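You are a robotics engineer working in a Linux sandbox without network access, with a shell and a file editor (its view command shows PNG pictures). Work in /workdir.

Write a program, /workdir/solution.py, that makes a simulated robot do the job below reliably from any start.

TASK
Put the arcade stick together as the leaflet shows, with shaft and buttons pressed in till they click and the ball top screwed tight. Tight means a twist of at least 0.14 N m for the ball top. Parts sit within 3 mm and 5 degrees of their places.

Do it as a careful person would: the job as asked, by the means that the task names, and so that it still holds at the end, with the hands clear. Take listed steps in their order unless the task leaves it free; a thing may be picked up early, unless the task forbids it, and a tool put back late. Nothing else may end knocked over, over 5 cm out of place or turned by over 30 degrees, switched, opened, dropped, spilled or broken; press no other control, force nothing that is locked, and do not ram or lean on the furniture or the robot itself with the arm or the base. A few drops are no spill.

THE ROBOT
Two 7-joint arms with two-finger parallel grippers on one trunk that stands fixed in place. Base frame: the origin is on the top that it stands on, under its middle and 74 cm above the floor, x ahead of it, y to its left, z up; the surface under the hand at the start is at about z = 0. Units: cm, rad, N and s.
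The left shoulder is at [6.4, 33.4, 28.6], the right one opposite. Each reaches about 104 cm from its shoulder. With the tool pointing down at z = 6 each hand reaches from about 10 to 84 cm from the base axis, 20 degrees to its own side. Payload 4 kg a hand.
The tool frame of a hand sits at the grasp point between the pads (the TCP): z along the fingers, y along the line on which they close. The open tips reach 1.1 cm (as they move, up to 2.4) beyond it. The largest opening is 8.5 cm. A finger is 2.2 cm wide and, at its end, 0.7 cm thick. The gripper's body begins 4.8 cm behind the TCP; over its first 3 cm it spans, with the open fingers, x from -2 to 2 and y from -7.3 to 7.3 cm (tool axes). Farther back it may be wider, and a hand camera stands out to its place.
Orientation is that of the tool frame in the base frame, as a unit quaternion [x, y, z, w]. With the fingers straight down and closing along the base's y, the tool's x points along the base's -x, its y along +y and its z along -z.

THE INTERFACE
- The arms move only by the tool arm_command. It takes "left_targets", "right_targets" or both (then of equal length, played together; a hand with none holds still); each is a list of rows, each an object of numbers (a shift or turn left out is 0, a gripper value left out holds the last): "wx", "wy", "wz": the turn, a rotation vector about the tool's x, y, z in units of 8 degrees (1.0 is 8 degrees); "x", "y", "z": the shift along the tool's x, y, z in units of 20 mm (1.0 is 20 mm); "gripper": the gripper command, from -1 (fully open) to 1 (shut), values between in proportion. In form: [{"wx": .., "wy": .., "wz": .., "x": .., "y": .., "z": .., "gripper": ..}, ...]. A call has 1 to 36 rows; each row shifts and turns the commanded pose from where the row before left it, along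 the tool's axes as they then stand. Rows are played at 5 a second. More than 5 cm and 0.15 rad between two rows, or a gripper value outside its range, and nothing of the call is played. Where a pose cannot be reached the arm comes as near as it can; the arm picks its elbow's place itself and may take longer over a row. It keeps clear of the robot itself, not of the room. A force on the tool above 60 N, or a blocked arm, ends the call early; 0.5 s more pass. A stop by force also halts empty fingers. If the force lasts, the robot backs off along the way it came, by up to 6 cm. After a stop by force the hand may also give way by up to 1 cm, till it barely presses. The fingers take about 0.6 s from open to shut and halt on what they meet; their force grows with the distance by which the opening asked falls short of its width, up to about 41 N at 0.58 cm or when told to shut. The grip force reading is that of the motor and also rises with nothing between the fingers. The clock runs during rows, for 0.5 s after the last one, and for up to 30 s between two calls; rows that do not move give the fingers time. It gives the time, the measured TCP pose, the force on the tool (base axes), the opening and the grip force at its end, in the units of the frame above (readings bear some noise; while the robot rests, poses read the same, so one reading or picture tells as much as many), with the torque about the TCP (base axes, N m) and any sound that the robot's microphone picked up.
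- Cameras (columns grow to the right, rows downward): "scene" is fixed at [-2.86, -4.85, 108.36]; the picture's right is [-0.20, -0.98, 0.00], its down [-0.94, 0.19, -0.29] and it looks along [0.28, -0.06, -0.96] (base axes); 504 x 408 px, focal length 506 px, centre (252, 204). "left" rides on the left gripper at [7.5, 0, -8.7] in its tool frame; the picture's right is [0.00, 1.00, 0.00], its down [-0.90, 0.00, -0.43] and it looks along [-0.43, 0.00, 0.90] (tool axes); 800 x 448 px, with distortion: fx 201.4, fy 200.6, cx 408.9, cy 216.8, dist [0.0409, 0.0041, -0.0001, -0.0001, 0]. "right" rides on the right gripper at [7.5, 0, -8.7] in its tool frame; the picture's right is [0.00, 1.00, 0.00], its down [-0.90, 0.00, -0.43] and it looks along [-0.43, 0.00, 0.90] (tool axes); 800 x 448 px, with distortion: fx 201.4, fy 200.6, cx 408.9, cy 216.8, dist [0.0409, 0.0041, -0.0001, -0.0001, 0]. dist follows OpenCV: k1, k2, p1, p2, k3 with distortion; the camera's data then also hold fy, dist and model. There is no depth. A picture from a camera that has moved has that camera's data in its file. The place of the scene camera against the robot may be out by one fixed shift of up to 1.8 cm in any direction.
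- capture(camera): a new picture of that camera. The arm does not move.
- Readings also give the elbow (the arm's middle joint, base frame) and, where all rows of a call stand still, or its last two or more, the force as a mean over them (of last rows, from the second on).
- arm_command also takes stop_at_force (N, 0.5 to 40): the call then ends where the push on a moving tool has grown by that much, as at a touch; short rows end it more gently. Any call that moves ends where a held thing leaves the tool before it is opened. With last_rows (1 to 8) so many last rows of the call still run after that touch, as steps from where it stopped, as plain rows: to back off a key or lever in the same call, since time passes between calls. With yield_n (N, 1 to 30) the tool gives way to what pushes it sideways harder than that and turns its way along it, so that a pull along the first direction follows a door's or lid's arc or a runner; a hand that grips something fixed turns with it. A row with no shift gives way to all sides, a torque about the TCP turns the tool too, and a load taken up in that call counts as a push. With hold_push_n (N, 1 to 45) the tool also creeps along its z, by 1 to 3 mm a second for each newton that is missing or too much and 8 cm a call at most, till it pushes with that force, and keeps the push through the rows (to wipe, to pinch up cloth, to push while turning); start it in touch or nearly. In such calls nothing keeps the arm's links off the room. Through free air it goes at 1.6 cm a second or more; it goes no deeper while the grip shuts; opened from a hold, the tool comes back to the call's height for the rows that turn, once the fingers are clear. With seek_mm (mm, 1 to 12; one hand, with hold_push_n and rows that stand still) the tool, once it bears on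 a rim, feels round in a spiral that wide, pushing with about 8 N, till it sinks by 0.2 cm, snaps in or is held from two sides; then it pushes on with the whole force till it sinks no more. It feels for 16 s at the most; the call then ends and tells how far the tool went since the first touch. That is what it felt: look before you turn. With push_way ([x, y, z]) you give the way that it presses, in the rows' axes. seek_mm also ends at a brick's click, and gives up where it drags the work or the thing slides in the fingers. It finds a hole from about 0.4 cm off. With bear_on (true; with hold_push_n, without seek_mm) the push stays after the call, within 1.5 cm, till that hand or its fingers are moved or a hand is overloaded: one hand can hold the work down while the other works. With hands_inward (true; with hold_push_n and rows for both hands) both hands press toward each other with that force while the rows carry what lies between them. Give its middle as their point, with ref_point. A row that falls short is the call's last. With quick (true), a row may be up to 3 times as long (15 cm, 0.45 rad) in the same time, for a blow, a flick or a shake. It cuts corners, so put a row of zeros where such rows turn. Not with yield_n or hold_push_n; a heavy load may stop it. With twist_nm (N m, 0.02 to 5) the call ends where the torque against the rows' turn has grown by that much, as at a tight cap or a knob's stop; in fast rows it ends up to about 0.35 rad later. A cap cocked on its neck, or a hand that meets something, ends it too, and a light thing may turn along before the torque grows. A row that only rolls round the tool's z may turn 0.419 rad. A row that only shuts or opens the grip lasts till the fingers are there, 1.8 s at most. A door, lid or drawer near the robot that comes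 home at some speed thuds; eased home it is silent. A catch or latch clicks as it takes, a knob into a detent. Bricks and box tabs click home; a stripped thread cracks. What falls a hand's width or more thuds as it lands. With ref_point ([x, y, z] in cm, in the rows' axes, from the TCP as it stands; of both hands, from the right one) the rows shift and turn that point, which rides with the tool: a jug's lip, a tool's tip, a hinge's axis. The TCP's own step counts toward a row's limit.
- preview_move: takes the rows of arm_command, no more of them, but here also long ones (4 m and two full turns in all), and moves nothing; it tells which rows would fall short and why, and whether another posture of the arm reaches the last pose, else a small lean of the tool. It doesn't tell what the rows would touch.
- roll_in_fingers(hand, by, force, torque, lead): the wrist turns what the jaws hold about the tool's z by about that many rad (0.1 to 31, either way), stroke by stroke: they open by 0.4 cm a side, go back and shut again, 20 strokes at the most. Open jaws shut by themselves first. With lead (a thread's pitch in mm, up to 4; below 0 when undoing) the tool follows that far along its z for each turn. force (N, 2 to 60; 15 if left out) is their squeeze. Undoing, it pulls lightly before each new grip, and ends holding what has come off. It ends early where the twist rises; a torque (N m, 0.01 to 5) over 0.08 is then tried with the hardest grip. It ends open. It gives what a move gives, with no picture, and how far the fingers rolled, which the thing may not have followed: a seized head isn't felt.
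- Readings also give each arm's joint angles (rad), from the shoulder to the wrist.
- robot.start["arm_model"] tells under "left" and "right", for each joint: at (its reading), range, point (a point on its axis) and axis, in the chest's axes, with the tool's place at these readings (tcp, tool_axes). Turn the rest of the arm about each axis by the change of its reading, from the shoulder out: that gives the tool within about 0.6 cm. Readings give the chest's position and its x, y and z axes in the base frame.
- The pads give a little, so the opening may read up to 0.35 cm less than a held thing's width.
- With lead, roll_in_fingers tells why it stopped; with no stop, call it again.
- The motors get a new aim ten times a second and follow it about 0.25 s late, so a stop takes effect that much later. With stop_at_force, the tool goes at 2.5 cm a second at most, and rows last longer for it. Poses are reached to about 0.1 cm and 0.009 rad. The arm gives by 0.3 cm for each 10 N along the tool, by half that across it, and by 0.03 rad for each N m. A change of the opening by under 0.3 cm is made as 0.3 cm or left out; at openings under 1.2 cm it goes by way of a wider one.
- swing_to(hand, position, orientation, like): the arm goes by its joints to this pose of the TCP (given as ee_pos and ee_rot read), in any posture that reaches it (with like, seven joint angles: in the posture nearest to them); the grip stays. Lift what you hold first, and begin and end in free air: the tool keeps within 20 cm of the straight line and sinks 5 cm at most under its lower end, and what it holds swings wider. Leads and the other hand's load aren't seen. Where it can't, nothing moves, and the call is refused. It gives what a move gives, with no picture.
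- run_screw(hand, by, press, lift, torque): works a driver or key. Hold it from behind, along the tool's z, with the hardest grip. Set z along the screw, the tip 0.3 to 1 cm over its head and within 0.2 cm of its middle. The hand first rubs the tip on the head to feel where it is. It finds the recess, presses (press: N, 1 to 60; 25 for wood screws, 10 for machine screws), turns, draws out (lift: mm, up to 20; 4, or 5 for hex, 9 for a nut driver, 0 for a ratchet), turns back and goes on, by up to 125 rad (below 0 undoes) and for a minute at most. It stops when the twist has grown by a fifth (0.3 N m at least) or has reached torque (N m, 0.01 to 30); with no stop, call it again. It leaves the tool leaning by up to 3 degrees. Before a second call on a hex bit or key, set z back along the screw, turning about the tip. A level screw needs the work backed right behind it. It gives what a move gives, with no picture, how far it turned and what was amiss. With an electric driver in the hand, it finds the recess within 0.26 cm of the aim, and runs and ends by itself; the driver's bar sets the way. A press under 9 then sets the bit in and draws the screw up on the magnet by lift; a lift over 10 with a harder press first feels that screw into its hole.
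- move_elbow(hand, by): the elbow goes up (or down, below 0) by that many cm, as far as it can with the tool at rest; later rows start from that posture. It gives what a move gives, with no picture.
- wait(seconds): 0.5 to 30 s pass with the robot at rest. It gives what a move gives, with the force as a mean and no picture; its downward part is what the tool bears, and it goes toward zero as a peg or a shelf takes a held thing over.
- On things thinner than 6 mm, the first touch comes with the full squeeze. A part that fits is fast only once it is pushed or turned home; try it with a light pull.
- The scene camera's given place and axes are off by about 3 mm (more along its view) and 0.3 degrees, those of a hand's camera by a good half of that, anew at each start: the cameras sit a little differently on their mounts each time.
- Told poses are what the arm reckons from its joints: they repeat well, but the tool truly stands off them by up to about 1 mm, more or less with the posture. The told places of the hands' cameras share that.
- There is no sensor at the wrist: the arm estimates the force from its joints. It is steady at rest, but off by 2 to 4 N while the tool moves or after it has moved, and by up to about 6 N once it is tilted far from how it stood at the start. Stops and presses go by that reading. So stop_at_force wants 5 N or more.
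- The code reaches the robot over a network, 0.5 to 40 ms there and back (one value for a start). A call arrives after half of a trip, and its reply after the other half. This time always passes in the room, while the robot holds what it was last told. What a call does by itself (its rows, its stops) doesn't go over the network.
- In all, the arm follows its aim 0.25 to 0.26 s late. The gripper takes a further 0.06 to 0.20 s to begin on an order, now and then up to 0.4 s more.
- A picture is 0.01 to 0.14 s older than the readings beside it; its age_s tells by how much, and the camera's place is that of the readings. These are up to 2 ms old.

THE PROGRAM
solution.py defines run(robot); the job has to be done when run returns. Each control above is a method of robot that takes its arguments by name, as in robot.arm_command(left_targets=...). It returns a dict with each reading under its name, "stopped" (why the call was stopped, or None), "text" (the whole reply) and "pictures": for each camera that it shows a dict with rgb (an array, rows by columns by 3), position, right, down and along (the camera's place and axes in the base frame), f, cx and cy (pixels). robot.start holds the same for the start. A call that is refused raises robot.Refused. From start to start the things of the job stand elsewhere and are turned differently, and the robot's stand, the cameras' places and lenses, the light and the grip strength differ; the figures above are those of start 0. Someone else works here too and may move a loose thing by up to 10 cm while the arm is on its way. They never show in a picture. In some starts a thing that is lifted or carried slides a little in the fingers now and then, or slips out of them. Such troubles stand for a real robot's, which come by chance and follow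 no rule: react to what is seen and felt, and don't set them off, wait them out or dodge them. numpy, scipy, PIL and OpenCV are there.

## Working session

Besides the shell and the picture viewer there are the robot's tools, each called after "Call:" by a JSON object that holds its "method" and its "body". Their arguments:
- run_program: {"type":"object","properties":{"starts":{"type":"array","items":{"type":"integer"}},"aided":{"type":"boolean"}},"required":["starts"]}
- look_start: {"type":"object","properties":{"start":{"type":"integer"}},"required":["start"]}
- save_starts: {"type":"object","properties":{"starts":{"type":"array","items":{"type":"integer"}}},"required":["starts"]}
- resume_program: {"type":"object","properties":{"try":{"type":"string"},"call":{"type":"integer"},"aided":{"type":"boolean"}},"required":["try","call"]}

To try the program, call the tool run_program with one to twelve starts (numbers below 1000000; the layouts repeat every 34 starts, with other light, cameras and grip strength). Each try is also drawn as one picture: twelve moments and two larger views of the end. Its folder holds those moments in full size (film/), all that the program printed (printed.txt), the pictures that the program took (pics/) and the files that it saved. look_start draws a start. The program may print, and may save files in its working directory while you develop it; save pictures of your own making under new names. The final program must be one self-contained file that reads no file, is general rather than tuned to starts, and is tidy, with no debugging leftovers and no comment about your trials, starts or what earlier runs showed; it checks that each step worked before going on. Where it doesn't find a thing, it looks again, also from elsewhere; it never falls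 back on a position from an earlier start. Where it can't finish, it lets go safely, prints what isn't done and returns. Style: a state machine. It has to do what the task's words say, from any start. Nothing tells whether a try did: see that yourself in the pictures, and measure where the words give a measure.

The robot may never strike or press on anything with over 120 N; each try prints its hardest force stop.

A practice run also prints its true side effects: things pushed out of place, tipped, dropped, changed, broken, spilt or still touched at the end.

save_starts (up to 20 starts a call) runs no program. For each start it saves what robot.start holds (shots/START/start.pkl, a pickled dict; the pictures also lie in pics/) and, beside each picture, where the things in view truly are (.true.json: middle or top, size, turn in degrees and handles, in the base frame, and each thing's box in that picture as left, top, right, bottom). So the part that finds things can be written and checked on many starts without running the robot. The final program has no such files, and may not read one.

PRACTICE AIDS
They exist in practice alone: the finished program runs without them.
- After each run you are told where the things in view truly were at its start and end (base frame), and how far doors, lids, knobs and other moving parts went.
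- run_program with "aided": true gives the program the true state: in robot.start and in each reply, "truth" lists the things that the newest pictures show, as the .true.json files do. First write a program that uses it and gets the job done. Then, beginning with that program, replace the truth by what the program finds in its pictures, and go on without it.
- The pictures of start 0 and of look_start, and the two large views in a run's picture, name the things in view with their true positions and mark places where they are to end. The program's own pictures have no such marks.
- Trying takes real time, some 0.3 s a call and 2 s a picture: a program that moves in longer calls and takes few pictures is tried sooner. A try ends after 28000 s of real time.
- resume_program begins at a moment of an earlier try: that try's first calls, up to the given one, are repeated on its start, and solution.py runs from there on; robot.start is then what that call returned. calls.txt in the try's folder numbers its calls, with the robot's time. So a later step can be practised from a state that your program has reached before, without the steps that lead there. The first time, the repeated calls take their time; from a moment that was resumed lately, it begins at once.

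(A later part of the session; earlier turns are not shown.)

Call:
{"method": "run_program", "body": {"starts": [2,3,4,5,6,7,8,9,10,11,13,17], "aided": true}}

```text
start 2: the program ran to its end; ended at 40 s after 27 calls; force stops 0; side effects: none; picture: runs/018_start2/film.png
truly, at the start (base frame, cm): shaft sleeve middle [44.5, 40.3, 1.9], turned 87.0 degrees; dust collar middle [35.6, 26.6, 1.6], turned 96.0 degrees; large arcade button middle [31.7, -21.9, 1.4], turned 174.0 degrees; large arcade button middle [12.3, 6.9, 1.4], turned -109.0 degrees; large arcade button middle [42.3, -19.0, 1.4], turned -51.0 degrees; large arcade button middle [13.8, -37.0, 1.4], turned -99.0 degrees; large arcade button middle [27.5, -42.2, 1.4], turned 57.0 degrees; large arcade button middle [42.0, -3.8, 1.4], turned 3.0 degrees; large arcade button middle [34.3, -42.4, 1.4], turned 159.0 degrees; large arcade button middle [25.2, -26.8, 1.4], turned -114.0 degrees; small arcade button middle [58.9, 29.5, 1.4], turned -42.0 degrees; small arcade button middle [4.4, 13.6, 1.4], turned -131.0 degrees; lever shaft middle [36.6, 34.8, 4.5], turned 99.0 degrees; ball top middle [10.7, 15.4, 1.7], turned -88.0 degrees; leaflet middle [56.9, 2.1, 13.3], turned -92.0 degrees; peg board middle [34.6, 28.9, 1.3], turned -81.0 degrees
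truly, at the end (base frame, cm): shaft sleeve middle [44.5, 40.3, 1.9], turned 87.0 degrees; dust collar middle [35.6, 26.6, 1.6], turned 96.0 degrees; large arcade button middle [31.7, -21.9, 1.4], turned 174.0 degrees; large arcade button middle [12.3, 6.9, 1.4], turned -109.0 degrees; large arcade button middle [42.3, -19.0, 1.4], turned -51.0 degrees; large arcade button middle [13.8, -37.0, 1.4], turned -99.0 degrees; large arcade button middle [27.5, -42.2, 1.4], turned 57.0 degrees; large arcade button middle [42.0, -3.8, 1.4], turned 3.0 degrees; large arcade button middle [34.3, -42.4, 1.4], turned 159.0 degrees; large arcade button middle [25.2, -26.8, 1.4], turned -114.0 degrees; small arcade button middle [58.9, 29.5, 1.4], turned -42.0 degrees; small arcade button middle [4.4, 13.6, 1.4], turned -131.0 degrees; lever shaft middle [36.6, 34.8, 4.5], turned 99.0 degrees; ball top middle [10.7, 15.4, 1.7], turned -88.0 degrees; peg board middle [34.6, 28.9, 1.3], turned -81.0 degrees; leaflet middle [56.9, 2.1, 13.3], turned -92.0 degrees
Traceback (most recent call last):
  File "solution.py", line 1784, in run
    old = state; state = A.enter(state)
                         ~~~~~~~^^^^^^^
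  File "solution.py", line 1338, in enter
    return getattr(self, state.name.lower())()
           ~~~~~~~~~~~~~~~~~~~~~~~~~~~~~~~~~^^
  File "solution.py", line 1528, in inspect
    if not self.look_at_part():
           ~~~~~~~~~~~~~~~~~^^
  File "solution.py", line 1447, in look_at_part
    scene.parts += [part] * found
                   ~~~~~~~^~~~~~~
TypeError: can't multiply sequence by non-int of type 'numpy.bool'

fitted 0 sim 40 real 130 0sur

start 3: the program ran to its end; ended at 37 s after 26 calls; force stops 0; side effects: none; picture: runs/018_start3/film.png
truly, at the start (base frame, cm): shaft sleeve middle [46.9, 0.1, 1.9], turned 112.0 degrees; dust collar middle [55.3, 31.2, 0.6], turned -102.0 degrees; large arcade button middle [39.8, -20.2, 1.4], turned 125.0 degrees; large arcade button middle [36.5, -27.7, 1.4], turned -86.0 degrees; large arcade button middle [28.5, -25.5, 1.4], turned -85.0 degrees; large arcade button middle [15.4, -30.0, 1.4], turned 84.0 degrees; large arcade button middle [43.8, -39.1, 1.4], turned 138.0 degrees; large arcade button middle [26.6, -14.4, 1.4], turned 50.0 degrees; large arcade button middle [44.6, -26.4, 1.4], turned -175.0 degrees; large arcade button middle [45.5, -13.9, 1.4], turned 84.0 degrees; small arcade button middle [47.5, 39.0, 1.4], turned -21.0 degrees; small arcade button middle [11.2, 18.3, 1.4], turned 129.0 degrees; lever shaft middle [39.5, 42.7, 4.5], turned 70.0 degrees; ball top middle [38.4, 25.1, 1.7], turned 168.0 degrees; leaflet middle [60.8, 5.2, 13.3], turned -91.0 degrees; arcade stick case middle [33.5, 6.4, 2.9], turned -90.0 degrees
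truly, at the end (base frame, cm): shaft sleeve middle [46.9, 0.1, 1.9], turned 112.0 degrees; dust collar middle [55.3, 31.2, 0.6], turned -102.0 degrees; large arcade button middle [39.8, -20.2, 1.4], turned 125.0 degrees; large arcade button middle [36.5, -27.7, 1.4], turned -86.0 degrees; large arcade button middle [28.5, -25.5, 1.4], turned -85.0 degrees; large arcade button middle [15.4, -30.0, 1.4], turned 84.0 degrees; large arcade button middle [43.8, -39.1, 1.4], turned 138.0 degrees; large arcade button middle [26.6, -14.4, 1.4], turned 50.0 degrees; large arcade button middle [44.6, -26.4, 1.4], turned -175.0 degrees; large arcade button middle [45.5, -13.9, 1.4], turned 84.0 degrees; small arcade button middle [47.5, 39.0, 1.4], turned -21.0 degrees; small arcade button middle [11.2, 18.3, 1.4], turned 129.0 degrees; lever shaft middle [39.5, 42.7, 4.5], turned 70.0 degrees; ball top middle [38.4, 25.1, 1.7], turned 168.0 degrees; peg board middle [34.8, 38.6, 1.3], turned -110.0 degrees; leaflet middle [60.8, 5.2, 13.3], turned -91.0 degrees
Traceback (most recent call last):
  File "solution.py", line 1784, in run
    old = state; state = A.enter(state)
                         ~~~~~~~^^^^^^^
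  File "solution.py", line 1338, in enter
    return getattr(self, state.name.lower())()
           ~~~~~~~~~~~~~~~~~~~~~~~~~~~~~~~~~^^
  File "solution.py", line 1528, in inspect
    if not self.look_at_part():
           ~~~~~~~~~~~~~~~~~^^
  File "solution.py", line 1447, in look_at_part
    scene.parts += [part] * found
                   ~~~~~~~^~~~~~~
TypeError: can't multiply sequence by non-int of type 'numpy.bool'

fitted 0 sim 37 real 136 0sur

start 4: the program ran to its end; ended at 39 s after 27 calls; force stops 0; side effects: none; picture: runs/018_start4/film.png
truly, at the start (base frame, cm): shaft sleeve middle [20.0, 20.9, 1.9], turned -68.0 degrees; dust collar middle [46.5, 27.9, 0.6], turned 170.0 degrees; large arcade button middle [3.8, -21.0, 1.4], turned 179.0 degrees; large arcade button middle [44.6, -27.5, 1.4], turned 170.0 degrees; large arcade button middle [43.7, -10.1, 1.4], turned -23.0 degrees; large arcade button middle [33.1, -28.0, 1.4], turned -117.0 degrees; large arcade button middle [40.2, -36.4, 1.4], turned 84.0 degrees; large arcade button middle [35.5, -19.8, 1.4], turned -128.0 degrees; large arcade button middle [7.5, -14.4, 1.4], turned 55.0 degrees; large arcade button middle [16.6, -27.3, 1.4], turned -146.0 degrees; small arcade button middle [18.2, 41.4, 1.4], turned -120.0 degrees; small arcade button middle [14.8, 1.3, 1.4], turned -22.0 degrees; lever shaft middle [35.1, 39.5, 4.5], turned 95.0 degrees; ball top middle [4.7, 10.3, 1.7], turned -150.0 degrees; leaflet middle [57.4, 1.4, 13.3], turned -90.0 degrees; arcade stick case middle [28.5, 1.4, 2.9], turned -90.0 degrees
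truly, at the end (base frame, cm): shaft sleeve middle [20.0, 20.9, 1.9], turned -68.0 degrees; dust collar middle [46.5, 27.9, 0.6], turned 170.0 degrees; large arcade button middle [3.8, -21.0, 1.4], turned 179.0 degrees; large arcade button middle [44.6, -27.5, 1.4], turned 170.0 degrees; large arcade button middle [43.7, -10.1, 1.4], turned -23.0 degrees; large arcade button middle [33.1, -28.0, 1.4], turned -117.0 degrees; large arcade button middle [40.2, -36.4, 1.4], turned 84.0 degrees; large arcade button middle [35.5, -19.8, 1.4], turned -128.0 degrees; large arcade button middle [7.5, -14.4, 1.4], turned 55.0 degrees; large arcade button middle [16.6, -27.3, 1.4], turned -146.0 degrees; small arcade button middle [18.2, 41.4, 1.4], turned -120.0 degrees; small arcade button middle [14.8, 1.3, 1.4], turned -22.0 degrees; lever shaft middle [35.1, 39.5, 4.5], turned 95.0 degrees; ball top middle [4.7, 10.3, 1.7], turned -150.0 degrees; peg board middle [32.6, 33.8, 1.3], turned -85.0 degrees; arcade stick case middle [28.5, 1.4, 2.9], turned -90.0 degrees
Traceback (most recent call last):
  File "solution.py", line 1784, in run
    old = state; state = A.enter(state)
                         ~~~~~~~^^^^^^^
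  File "solution.py", line 1338, in enter
    return getattr(self, state.name.lower())()
           ~~~~~~~~~~~~~~~~~~~~~~~~~~~~~~~~~^^
  File "solution.py", line 1528, in inspect
    if not self.look_at_part():
           ~~~~~~~~~~~~~~~~~^^
  File "solution.py", line 1447, in look_at_part
    scene.parts += [part] * found
                   ~~~~~~~^~~~~~~
TypeError: can't multiply sequence by non-int of type 'numpy.bool'

fitted 0 sim 40 real 121 0sur

start 5: the program ran to its end; ended at 37 s after 27 calls; force stops 0; side effects: none; picture: runs/018_start5/film.png
truly, at the start (base frame, cm): shaft sleeve middle [20.4, 37.4, 1.9], turned 68.0 degrees; dust collar middle [61.0, 32.3, 0.6], turned -11.0 degrees; large arcade button middle [42.8, -13.2, 1.4], turned -93.0 degrees; large arcade button middle [48.5, -9.0, 1.4], turned -59.0 degrees; large arcade button middle [14.9, -8.0, 1.4], turned 96.0 degrees; large arcade button middle [39.6, -40.3, 1.4], turned 60.0 degrees; large arcade button middle [34.3, -14.1, 1.4], turned 169.0 degrees; large arcade button middle [21.7, -36.6, 1.4], turned -98.0 degrees; large arcade button middle [42.8, -22.0, 1.4], turned 106.0 degrees; large arcade button middle [14.3, -22.1, 1.4], turned 36.0 degrees; small arcade button middle [27.4, 39.0, 1.4], turned -35.0 degrees; small arcade button middle [29.7, 26.2, 1.4], turned 159.0 degrees; lever shaft middle [43.4, 42.1, 4.5], turned 91.0 degrees; ball top middle [28.2, 32.7, 1.7], turned 151.0 degrees; peg board middle [40.5, 36.6, 1.3], turned -89.0 degrees; arcade stick case middle [33.5, 6.4, 2.9], turned -90.0 degrees
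truly, at the end (base frame, cm): shaft sleeve middle [20.4, 37.4, 1.9], turned 68.0 degrees; large arcade button middle [42.8, -13.2, 1.4], turned -93.0 degrees; large arcade button middle [48.5, -9.0, 1.4], turned -59.0 degrees; large arcade button middle [14.9, -8.0, 1.4], turned 96.0 degrees; large arcade button middle [39.6, -40.3, 1.4], turned 60.0 degrees; large arcade button middle [34.3, -14.1, 1.4], turned 169.0 degrees; large arcade button middle [21.7, -36.6, 1.4], turned -98.0 degrees; large arcade button middle [42.8, -22.0, 1.4], turned 106.0 degrees; large arcade button middle [14.3, -22.1, 1.4], turned 36.0 degrees; small arcade button middle [27.4, 39.0, 1.4], turned -35.0 degrees; small arcade button middle [29.7, 26.2, 1.4], turned 159.0 degrees; lever shaft middle [43.4, 42.1, 4.5], turned 91.0 degrees; ball top middle [28.2, 32.7, 1.7], turned 151.0 degrees; peg board middle [40.5, 36.6, 1.3], turned -89.0 degrees; arcade stick case middle [33.5, 6.4, 2.9], turned -90.0 degrees
Traceback (most recent call last):
  File "solution.py", line 1784, in run
    old = state; state = A.enter(state)
                         ~~~~~~~^^^^^^^
  File "solution.py", line 1338, in enter
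    return getattr(self, state.name.lower())()
           ~~~~~~~~~~~~~~~~~~~~~~~~~~~~~~~~~^^
  File "solution.py", line 1528, in inspect
    if not self.look_at_part():
           ~~~~~~~~~~~~~~~~~^^
  File "solution.py", line 1447, in look_at_part
    scene.parts += [part] * found
                   ~~~~~~~^~~~~~~
TypeError: can't multiply sequence by non-int of type 'numpy.bool'

fitted 0 sim 37 real 135 0sur

start 6: the program ran to its end; ended at 49 s after 26 calls; force stops 0; side effects: none; picture: runs/018_start6/film.png
truly, at the start (base frame, cm): shaft sleeve middle [48.0, 20.2, 1.9], turned 70.0 degrees; dust collar middle [39.1, 10.7, 0.6], turned 87.0 degrees; large arcade button middle [58.7, -46.4, 1.4], turned -119.0 degrees; large arcade button middle [43.8, -34.6, 1.4], turned -135.0 degrees; large arcade button middle [11.1, -21.1, 1.4], turned 151.0 degrees; large arcade button middle [50.2, -47.8, 1.4], turned -60.0 degrees; large arcade button middle [37.8, -52.4, 1.4], turned -127.0 degrees; large arcade button middle [36.5, -31.2, 1.4], turned 119.0 degrees; large arcade button middle [17.1, -30.7, 1.4], turned 78.0 degrees; large arcade button middle [23.5, -30.8, 1.4], turned -35.0 degrees; small arcade button middle [16.8, -15.0, 1.4], turned 22.0 degrees; small arcade button middle [18.5, 15.8, 1.4], turned -69.0 degrees; lever shaft middle [40.7, 28.9, 4.5], turned 88.0 degrees; ball top middle [10.7, 0.6, 1.7], turned -121.0 degrees; leaflet middle [60.6, -15.4, 13.3], turned -89.0 degrees; arcade stick case middle [33.5, -8.6, 2.9], turned -90.0 degrees
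truly, at the end (base frame, cm): shaft sleeve middle [48.0, 20.2, 1.9], turned 70.0 degrees; large arcade button middle [58.7, -46.4, 1.4], turned -119.0 degrees; large arcade button middle [43.8, -34.6, 1.4], turned -135.0 degrees; large arcade button middle [11.1, -21.1, 1.4], turned 151.0 degrees; large arcade button middle [50.2, -47.8, 1.4], turned -60.0 degrees; large arcade button middle [37.8, -52.4, 1.4], turned -127.0 degrees; large arcade button middle [36.5, -31.2, 1.4], turned 119.0 degrees; large arcade button middle [17.1, -30.7, 1.4], turned 78.0 degrees; large arcade button middle [23.5, -30.8, 1.4], turned -35.0 degrees; small arcade button middle [16.8, -15.0, 1.4], turned 22.0 degrees; small arcade button middle [18.5, 15.8, 1.4], turned -69.0 degrees; lever shaft middle [40.7, 28.9, 4.5], turned 88.0 degrees; ball top middle [10.7, 0.6, 1.7], turned -121.0 degrees; arcade stick case middle [33.5, -8.6, 2.9], turned -90.0 degrees; leaflet middle [60.6, -15.4, 13.3], turned -89.0 degrees
Traceback (most recent call last):
  File "solution.py", line 1784, in run
    old = state; state = A.enter(state)
                         ~~~~~~~^^^^^^^
  File "solution.py", line 1338, in enter
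    return getattr(self, state.name.lower())()
           ~~~~~~~~~~~~~~~~~~~~~~~~~~~~~~~~~^^
  File "solution.py", line 1528, in inspect
    if not self.look_at_part():
           ~~~~~~~~~~~~~~~~~^^
  File "solution.py", line 1447, in look_at_part
    scene.parts += [part] * found
                   ~~~~~~~^~~~~~~
TypeError: can't multiply sequence by non-int of type 'numpy.bool'

fitted 0 sim 49 real 169 0sur

start 7: the program ran to its end; ended at 49 s after 26 calls; force stops 0; side effects: none; picture: runs/018_start7/film.png
truly, at the start (base frame, cm): shaft sleeve middle [2.5, 8.0, 2.9], turned -55.0 degrees; dust collar middle [-5.8, 18.5, 1.6], turned -99.0 degrees; large arcade button middle [12.7, -24.8, 1.4], turned -57.0 degrees; large arcade button middle [27.8, -39.1, 1.4], turned -138.0 degrees; large arcade button middle [50.3, -33.1, 1.4], turned -26.0 degrees; large arcade button middle [37.2, -26.6, 1.4], turned -105.0 degrees; large arcade button middle [47.1, -13.8, 1.4], turned 74.0 degrees; large arcade button middle [51.4, -22.9, 1.4], turned -40.0 degrees; large arcade button middle [38.7, -48.6, 1.4], turned 27.0 degrees; large arcade button middle [43.0, -18.7, 1.4], turned -55.0 degrees; small arcade button middle [10.9, -13.2, 1.4], turned -99.0 degrees; small arcade button middle [19.8, 19.7, 1.4], turned -171.0 degrees; lever shaft middle [0.9, 21.8, 4.5], turned 133.0 degrees; ball top middle [5.7, 14.5, 2.7], turned 53.0 degrees; leaflet middle [50.2, 6.1, 13.3], turned -45.0 degrees; arcade stick case middle [26.2, -7.1, 2.9], turned -45.0 degrees
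truly, at the end (base frame, cm): shaft sleeve middle [2.5, 8.0, 2.9], turned -55.0 degrees; dust collar middle [-5.8, 18.5, 1.6], turned -99.0 degrees; large arcade button middle [12.7, -24.8, 1.4], turned -57.0 degrees; large arcade button middle [27.8, -39.1, 1.4], turned -138.0 degrees; large arcade button middle [50.3, -33.1, 1.4], turned -26.0 degrees; large arcade button middle [37.2, -26.6, 1.4], turned -105.0 degrees; large arcade button middle [47.1, -13.8, 1.4], turned 74.0 degrees; large arcade button middle [51.4, -22.9, 1.4], turned -40.0 degrees; large arcade button middle [38.7, -48.6, 1.4], turned 27.0 degrees; large arcade button middle [43.0, -18.7, 1.4], turned -55.0 degrees; small arcade button middle [10.9, -13.2, 1.4], turned -99.0 degrees; small arcade button middle [19.8, 19.7, 1.4], turned -171.0 degrees; lever shaft middle [0.9, 21.8, 4.5], turned 133.0 degrees; ball top middle [5.7, 14.5, 2.7], turned 53.0 degrees; arcade stick case middle [26.2, -7.1, 2.9], turned -45.0 degrees; peg board middle [2.4, 15.7, 1.3], turned -47.0 degrees
Traceback (most recent call last):
  File "solution.py", line 1784, in run
    old = state; state = A.enter(state)
                         ~~~~~~~^^^^^^^
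  File "solution.py", line 1338, in enter
    return getattr(self, state.name.lower())()
           ~~~~~~~~~~~~~~~~~~~~~~~~~~~~~~~~~^^
  File "solution.py", line 1528, in inspect
    if not self.look_at_part():
           ~~~~~~~~~~~~~~~~~^^
  File "solution.py", line 1447, in look_at_part
    scene.parts += [part] * found
                   ~~~~~~~^~~~~~~
TypeError: can't multiply sequence by non-int of type 'numpy.bool'

fitted 0 sim 49 real 171 0sur

start 8: the program ran to its end; ended at 36 s after 27 calls; force stops 0; side effects: none; picture: runs/018_start8/film.png
truly, at the start (base frame, cm): shaft sleeve middle [17.0, 13.9, 1.9], turned 101.0 degrees; dust collar middle [17.6, 40.2, 0.6], turned -52.0 degrees; large arcade button middle [27.8, -38.2, 1.4], turned 36.0 degrees; large arcade button middle [57.7, -24.5, 1.4], turned 64.0 degrees; large arcade button middle [43.7, -21.6, 1.4], turned 98.0 degrees; large arcade button middle [25.5, -15.7, 1.4], turned -121.0 degrees; large arcade button middle [16.8, -6.4, 1.4], turned -177.0 degrees; large arcade button middle [37.6, -13.1, 1.4], turned 40.0 degrees; large arcade button middle [27.0, -26.5, 1.4], turned -3.0 degrees; large arcade button middle [40.6, -28.4, 1.4], turned 5.0 degrees; small arcade button middle [25.4, 45.3, 1.4], turned -50.0 degrees; small arcade button middle [26.5, 38.4, 1.4], turned -102.0 degrees; lever shaft middle [45.3, 38.1, 4.5], turned 89.0 degrees; ball top middle [28.5, 27.4, 1.7], turned 9.0 degrees; leaflet middle [61.4, 7.6, 13.3], turned -92.0 degrees; arcade stick case middle [33.5, 6.4, 2.9], turned -90.0 degrees
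truly, at the end (base frame, cm): shaft sleeve middle [17.0, 13.9, 1.9], turned 101.0 degrees; dust collar middle [17.6, 40.2, 0.6], turned -52.0 degrees; large arcade button middle [27.8, -38.2, 1.4], turned 36.0 degrees; large arcade button middle [57.7, -24.5, 1.4], turned 64.0 degrees; large arcade button middle [43.7, -21.6, 1.4], turned 98.0 degrees; large arcade button middle [25.5, -15.7, 1.4], turned -121.0 degrees; large arcade button middle [16.8, -6.4, 1.4], turned -177.0 degrees; large arcade button middle [37.6, -13.1, 1.4], turned 40.0 degrees; large arcade button middle [27.0, -26.5, 1.4], turned -3.0 degrees; large arcade button middle [40.6, -28.4, 1.4], turned 5.0 degrees; small arcade button middle [25.4, 45.3, 1.4], turned -50.0 degrees; small arcade button middle [26.5, 38.4, 1.4], turned -102.0 degrees; ball top middle [28.5, 27.4, 1.7], turned 9.0 degrees; peg board middle [42.3, 32.7, 1.3], turned -91.0 degrees; arcade stick case middle [33.5, 6.4, 2.9], turned -90.0 degrees
Traceback (most recent call last):
  File "solution.py", line 1784, in run
    old = state; state = A.enter(state)
                         ~~~~~~~^^^^^^^
  File "solution.py", line 1338, in enter
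    return getattr(self, state.name.lower())()
           ~~~~~~~~~~~~~~~~~~~~~~~~~~~~~~~~~^^
  File "solution.py", line 1528, in inspect
    if not self.look_at_part():
           ~~~~~~~~~~~~~~~~~^^
  File "solution.py", line 1447, in look_at_part
    scene.parts += [part] * found
                   ~~~~~~~^~~~~~~
TypeError: can't multiply sequence by non-int of type 'numpy.bool'

fitted 0 sim 36 real 129 0sur

start 9: the program ran to its end; ended at 38 s after 26 calls; force stops 0; side effects: none; picture: runs/018_start9/film.png
truly, at the start (base frame, cm): shaft sleeve middle [47.3, 10.1, 1.9], turned 44.0 degrees; dust collar middle [25.8, 35.8, 0.6], turned -35.0 degrees; large arcade button middle [24.5, -32.8, 1.4], turned -119.0 degrees; large arcade button middle [23.7, -17.7, 1.4], turned -175.0 degrees; large arcade button middle [44.4, -27.7, 1.4], turned -90.0 degrees; large arcade button middle [48.8, 5.2, 1.4], turned -157.0 degrees; large arcade button middle [38.3, -15.7, 1.4], turned 131.0 degrees; large arcade button middle [18.1, 14.8, 1.4], turned 20.0 degrees; large arcade button middle [47.8, -13.3, 1.4], turned 29.0 degrees; small arcade button middle [47.9, 22.5, 1.4], turned 144.0 degrees; small arcade button middle [54.3, 32.8, 1.4], turned 132.0 degrees; lever shaft middle [39.3, 44.5, 4.5], turned 94.0 degrees; ball top middle [27.7, 25.8, 1.7], turned -11.0 degrees; arcade stick case middle [33.5, 6.4, 2.9], turned -90.0 degrees; leaflet middle [62.4, 6.4, 13.3], turned -90.0 degrees; peg board middle [36.7, 38.8, 1.3], turned -86.0 degrees
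truly, at the end (base frame, cm): shaft sleeve middle [47.3, 10.1, 1.9], turned 44.0 degrees; dust collar middle [25.8, 35.8, 0.6], turned -35.0 degrees; large arcade button middle [9.0, -16.4, 1.4], turned 177.0 degrees; large arcade button middle [24.5, -32.8, 1.4], turned -119.0 degrees; large arcade button middle [23.7, -17.7, 1.4], turned -175.0 degrees; large arcade button middle [44.4, -27.7, 1.4], turned -90.0 degrees; large arcade button middle [48.8, 5.2, 1.4], turned -157.0 degrees; large arcade button middle [38.3, -15.7, 1.4], turned 131.0 degrees; large arcade button middle [18.1, 14.8, 1.4], turned 20.0 degrees; large arcade button middle [47.8, -13.3, 1.4], turned 29.0 degrees; small arcade button middle [47.9, 22.5, 1.4], turned 144.0 degrees; small arcade button middle [54.3, 32.8, 1.4], turned 132.0 degrees; lever shaft middle [39.3, 44.5, 4.5], turned 94.0 degrees; ball top middle [27.7, 25.8, 1.7], turned -11.0 degrees; leaflet middle [62.4, 6.4, 13.3], turned -90.0 degrees; peg board middle [36.7, 38.8, 1.3], turned -86.0 degrees
Traceback (most recent call last):
  File "solution.py", line 1784, in run
    old = state; state = A.enter(state)
                         ~~~~~~~^^^^^^^
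  File "solution.py", line 1338, in enter
    return getattr(self, state.name.lower())()
           ~~~~~~~~~~~~~~~~~~~~~~~~~~~~~~~~~^^
  File "solution.py", line 1528, in inspect
    if not self.look_at_part():
           ~~~~~~~~~~~~~~~~~^^
  File "solution.py", line 1447, in look_at_part
    scene.parts += [part] * found
                   ~~~~~~~^~~~~~~
TypeError: can't multiply sequence by non-int of type 'numpy.bool'

fitted 0 sim 38 real 133 0sur

start 10: the program ran to its end; ended at 47 s after 26 calls; force stops 0; side effects: none; picture: runs/018_start10/film.png
truly, at the start (base frame, cm): shaft sleeve middle [27.1, 18.0, 1.9], turned 112.0 degrees; dust collar middle [20.7, 17.7, 0.6], turned 94.0 degrees; large arcade button middle [47.4, -34.8, 1.4], turned 63.0 degrees; large arcade button middle [15.1, -20.2, 1.4], turned 122.0 degrees; large arcade button middle [17.4, -52.1, 1.4], turned 156.0 degrees; large arcade button middle [56.8, -40.9, 1.4], turned -106.0 degrees; large arcade button middle [34.9, -52.1, 1.4], turned -138.0 degrees; large arcade button middle [47.3, -45.9, 1.4], turned -105.0 degrees; large arcade button middle [12.7, -40.1, 1.4], turned -7.0 degrees; large arcade button middle [23.6, -37.3, 1.4], turned 95.0 degrees; small arcade button middle [24.0, 8.1, 1.4], turned 143.0 degrees; small arcade button middle [51.5, 21.6, 1.4], turned 161.0 degrees; lever shaft middle [40.9, 23.5, 4.5], turned 83.0 degrees; ball top middle [35.7, 5.0, 1.7], turned -180.0 degrees; leaflet middle [62.7, -11.4, 13.3], turned -90.0 degrees; arcade stick case middle [33.5, -13.6, 2.9], turned -90.0 degrees
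truly, at the end (base frame, cm): shaft sleeve middle [27.1, 18.0, 1.9], turned 112.0 degrees; dust collar middle [20.7, 17.7, 0.6], turned 94.0 degrees; large arcade button middle [15.1, -20.2, 1.4], turned 122.0 degrees; large arcade button middle [17.4, -52.1, 1.4], turned 156.0 degrees; large arcade button middle [12.7, -40.1, 1.4], turned -7.0 degrees; small arcade button middle [24.0, 8.1, 1.4], turned 143.0 degrees; small arcade button middle [51.5, 21.6, 1.4], turned 161.0 degrees; lever shaft middle [40.9, 23.5, 4.5], turned 83.0 degrees; ball top middle [35.7, 5.0, 1.7], turned -180.0 degrees; peg board middle [37.3, 18.4, 1.3], turned -97.0 degrees; arcade stick case middle [33.5, -13.6, 2.9], turned -90.0 degrees; leaflet middle [62.7, -11.4, 13.3], turned -90.0 degrees
Traceback (most recent call last):
  File "solution.py", line 1784, in run
    old = state; state = A.enter(state)
                         ~~~~~~~^^^^^^^
  File "solution.py", line 1338, in enter
    return getattr(self, state.name.lower())()
           ~~~~~~~~~~~~~~~~~~~~~~~~~~~~~~~~~^^
  File "solution.py", line 1528, in inspect
    if not self.look_at_part():
           ~~~~~~~~~~~~~~~~~^^
  File "solution.py", line 1447, in look_at_part
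    scene.parts += [part] * found
                   ~~~~~~~^~~~~~~
TypeError: can't multiply sequence by non-int of type 'numpy.bool'

fitted 0 sim 47 real 145 0sur

start 11: the program ran to its end; ended at 38 s after 26 calls; force stops 0; side effects: none; picture: runs/018_start11/film.png
truly, at the start (base frame, cm): shaft sleeve middle [33.4, 37.0, 1.9], turned -65.0 degrees; dust collar middle [46.7, 40.7, 0.6], turned 91.0 degrees; large arcade button middle [20.2, -33.1, 1.4], turned 167.0 degrees; large arcade button middle [36.3, -36.5, 1.4], turned 92.0 degrees; large arcade button middle [41.8, -24.7, 1.4], turned 164.0 degrees; large arcade button middle [33.4, -25.5, 1.4], turned 30.0 degrees; large arcade button middle [47.8, -7.2, 1.4], turned 102.0 degrees; large arcade button middle [14.1, 2.4, 1.4], turned 7.0 degrees; large arcade button middle [48.6, -21.6, 1.4], turned 59.0 degrees; large arcade button middle [49.1, -32.8, 1.4], turned 111.0 degrees; small arcade button middle [11.1, 18.1, 1.4], turned -136.0 degrees; small arcade button middle [21.5, 39.0, 1.4], turned -156.0 degrees; lever shaft middle [39.1, 28.5, 4.5], turned 94.0 degrees; ball top middle [48.1, 20.7, 1.7], turned -145.0 degrees; peg board middle [36.5, 22.8, 1.3], turned -86.0 degrees; arcade stick case middle [33.5, -3.6, 2.9], turned -90.0 degrees
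truly, at the end (base frame, cm): shaft sleeve middle [33.4, 37.0, 1.9], turned -65.0 degrees; dust collar middle [46.7, 40.7, 0.6], turned 91.0 degrees; large arcade button middle [20.2, -33.1, 1.4], turned 167.0 degrees; large arcade button middle [36.3, -36.5, 1.4], turned 92.0 degrees; large arcade button middle [41.8, -24.7, 1.4], turned 164.0 degrees; large arcade button middle [33.4, -25.5, 1.4], turned 30.0 degrees; large arcade button middle [14.1, 2.4, 1.4], turned 7.0 degrees; large arcade button middle [49.1, -32.8, 1.4], turned 111.0 degrees; small arcade button middle [11.1, 18.1, 1.4], turned -136.0 degrees; small arcade button middle [21.5, 39.0, 1.4], turned -156.0 degrees; lever shaft middle [39.1, 28.5, 4.5], turned 94.0 degrees; ball top middle [48.1, 20.7, 1.7], turned -145.0 degrees; peg board middle [36.5, 22.8, 1.3], turned -86.0 degrees; arcade stick case middle [33.5, -3.6, 2.9], turned -90.0 degrees
Traceback (most recent call last):
  File "solution.py", line 1784, in run
    old = state; state = A.enter(state)
                         ~~~~~~~^^^^^^^
  File "solution.py", line 1338, in enter
    return getattr(self, state.name.lower())()
           ~~~~~~~~~~~~~~~~~~~~~~~~~~~~~~~~~^^
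  File "solution.py", line 1528, in inspect
    if not self.look_at_part():
           ~~~~~~~~~~~~~~~~~^^
  File "solution.py", line 1447, in look_at_part
    scene.parts += [part] * found
                   ~~~~~~~^~~~~~~
TypeError: can't multiply sequence by non-int of type 'numpy.bool'

fitted 0 sim 38 real 136 0sur

start 13: the program ran to its end; ended at 37 s after 26 calls; force stops 0; side effects: none; picture: runs/018_start13/film.png
truly, at the start (base frame, cm): shaft sleeve middle [46.2, 3.5, 1.9], turned 18.0 degrees; dust collar middle [15.2, 17.8, 0.6], turned -173.0 degrees; large arcade button middle [10.4, -19.4, 1.4], turned -129.0 degrees; large arcade button middle [48.1, -24.7, 1.4], turned 90.0 degrees; large arcade button middle [40.4, -26.0, 1.4], turned -38.0 degrees; large arcade button middle [29.9, -25.7, 1.4], turned 104.0 degrees; large arcade button middle [48.0, -2.2, 1.4], turned -162.0 degrees; large arcade button middle [54.2, -30.5, 1.4], turned -144.0 degrees; large arcade button middle [38.2, -40.5, 1.4], turned -73.0 degrees; large arcade button middle [30.1, -35.4, 1.4], turned -14.0 degrees; small arcade button middle [16.6, 0.2, 1.4], turned -61.0 degrees; small arcade button middle [49.5, 29.3, 1.4], turned 136.0 degrees; lever shaft middle [38.0, 30.9, 4.5], turned 78.0 degrees; ball top middle [27.9, 38.7, 1.6], turned -148.0 degrees; arcade stick case middle [33.5, -3.6, 2.9], turned -90.0 degrees; leaflet middle [62.4, -3.5, 13.3], turned -90.0 degrees
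truly, at the end (base frame, cm): shaft sleeve middle [46.2, 3.5, 1.9], turned 18.0 degrees; dust collar middle [15.2, 17.8, 0.6], turned -173.0 degrees; large arcade button middle [10.4, -19.4, 1.4], turned -129.0 degrees; large arcade button middle [48.1, -24.7, 1.4], turned 90.0 degrees; large arcade button middle [40.4, -26.0, 1.4], turned -38.0 degrees; large arcade button middle [29.9, -25.7, 1.4], turned 104.0 degrees; large arcade button middle [48.0, -2.2, 1.4], turned -162.0 degrees; large arcade button middle [54.2, -30.5, 1.4], turned -144.0 degrees; large arcade button middle [38.2, -40.5, 1.4], turned -73.0 degrees; large arcade button middle [30.1, -35.4, 1.4], turned -14.0 degrees; small arcade button middle [16.6, 0.2, 1.4], turned -61.0 degrees; small arcade button middle [49.5, 29.3, 1.4], turned 136.0 degrees; lever shaft middle [38.0, 30.9, 4.5], turned 78.0 degrees; ball top middle [27.9, 38.7, 1.6], turned -148.0 degrees; arcade stick case middle [33.5, -3.6, 2.9], turned -90.0 degrees; peg board middle [33.9, 26.2, 1.3], turned -102.0 degrees
Traceback (most recent call last):
  File "solution.py", line 1784, in run
    old = state; state = A.enter(state)
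                         ~~~~~~~^^^^^^^
  File "solution.py", line 1338, in enter
    return getattr(self, state.name.lower())()
           ~~~~~~~~~~~~~~~~~~~~~~~~~~~~~~~~~^^
  File "solution.py", line 1528, in inspect
    if not self.look_at_part():
           ~~~~~~~~~~~~~~~~~^^
  File "solution.py", line 1447, in look_at_part
    scene.parts += [part] * found
                   ~~~~~~~^~~~~~~
TypeError: can't multiply sequence by non-int of type 'numpy.bool'

fitted 0 sim 36 real 134 0sur

start 17: the program ran to its end; ended at 48 s after 26 calls; force stops 0; side effects: none; picture: runs/018_start17/film.png
truly, at the start (base frame, cm): shaft sleeve middle [38.9, -18.3, 1.9], turned 53.0 degrees; dust collar middle [15.4, 9.3, 1.4], turned -130.0 degrees; large arcade button middle [35.7, -34.6, 1.4], turned -110.0 degrees; large arcade button middle [30.7, -44.6, 1.4], turned -111.0 degrees; large arcade button middle [38.6, -58.6, 1.4], turned 177.0 degrees; large arcade button middle [-0.9, -42.5, 1.4], turned 71.0 degrees; large arcade button middle [23.7, -35.5, 1.4], turned 51.0 degrees; large arcade button middle [14.0, -37.7, 1.4], turned -179.0 degrees; large arcade button middle [6.7, -21.9, 1.4], turned -54.0 degrees; large arcade button middle [41.9, -51.3, 1.4], turned -30.0 degrees; small arcade button middle [32.2, 8.2, 1.4], turned 145.0 degrees; small arcade button middle [11.7, 23.5, 1.4], turned 54.0 degrees; lever shaft middle [23.7, 20.9, 4.5], turned 93.0 degrees; ball top middle [35.0, 14.9, 1.7], turned -171.0 degrees; leaflet middle [51.9, -19.8, 13.3], turned -91.0 degrees; arcade stick case middle [23.5, -13.6, 2.9], turned -90.0 degrees
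truly, at the end (base frame, cm): shaft sleeve middle [38.9, -18.3, 1.9], turned 53.0 degrees; dust collar middle [15.4, 9.3, 1.4], turned -130.0 degrees; large arcade button middle [35.7, -34.6, 1.4], turned -110.0 degrees; large arcade button middle [30.7, -44.6, 1.4], turned -111.0 degrees; large arcade button middle [38.6, -58.6, 1.4], turned 177.0 degrees; large arcade button middle [-0.9, -42.5, 1.4], turned 71.0 degrees; large arcade button middle [23.7, -35.5, 1.4], turned 51.0 degrees; large arcade button middle [14.0, -37.7, 1.4], turned -179.0 degrees; large arcade button middle [6.7, -21.9, 1.4], turned -54.0 degrees; large arcade button middle [41.9, -51.3, 1.4], turned -30.0 degrees; small arcade button middle [32.2, 8.2, 1.4], turned 145.0 degrees; small arcade button middle [11.7, 23.5, 1.4], turned 54.0 degrees; lever shaft middle [23.7, 20.9, 4.5], turned 93.0 degrees; ball top middle [35.0, 14.9, 1.7], turned -171.0 degrees; peg board middle [21.1, 15.3, 1.3], turned -87.0 degrees; arcade stick case middle [23.5, -13.6, 2.9], turned -90.0 degrees
Traceback (most recent call last):
  File "solution.py", line 1784, in run
    old = state; state = A.enter(state)
                         ~~~~~~~^^^^^^^
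  File "solution.py", line 1338, in enter
    return getattr(self, state.name.lower())()
           ~~~~~~~~~~~~~~~~~~~~~~~~~~~~~~~~~^^
  File "solution.py", line 1528, in inspect
    if not self.look_at_part():
           ~~~~~~~~~~~~~~~~~^^
  File "solution.py", line 1447, in look_at_part
    scene.parts += [part] * found
                   ~~~~~~~^~~~~~~
TypeError: can't multiply sequence by non-int of type 'numpy.bool'

fitted 0 sim 48 real 139 0sur
```

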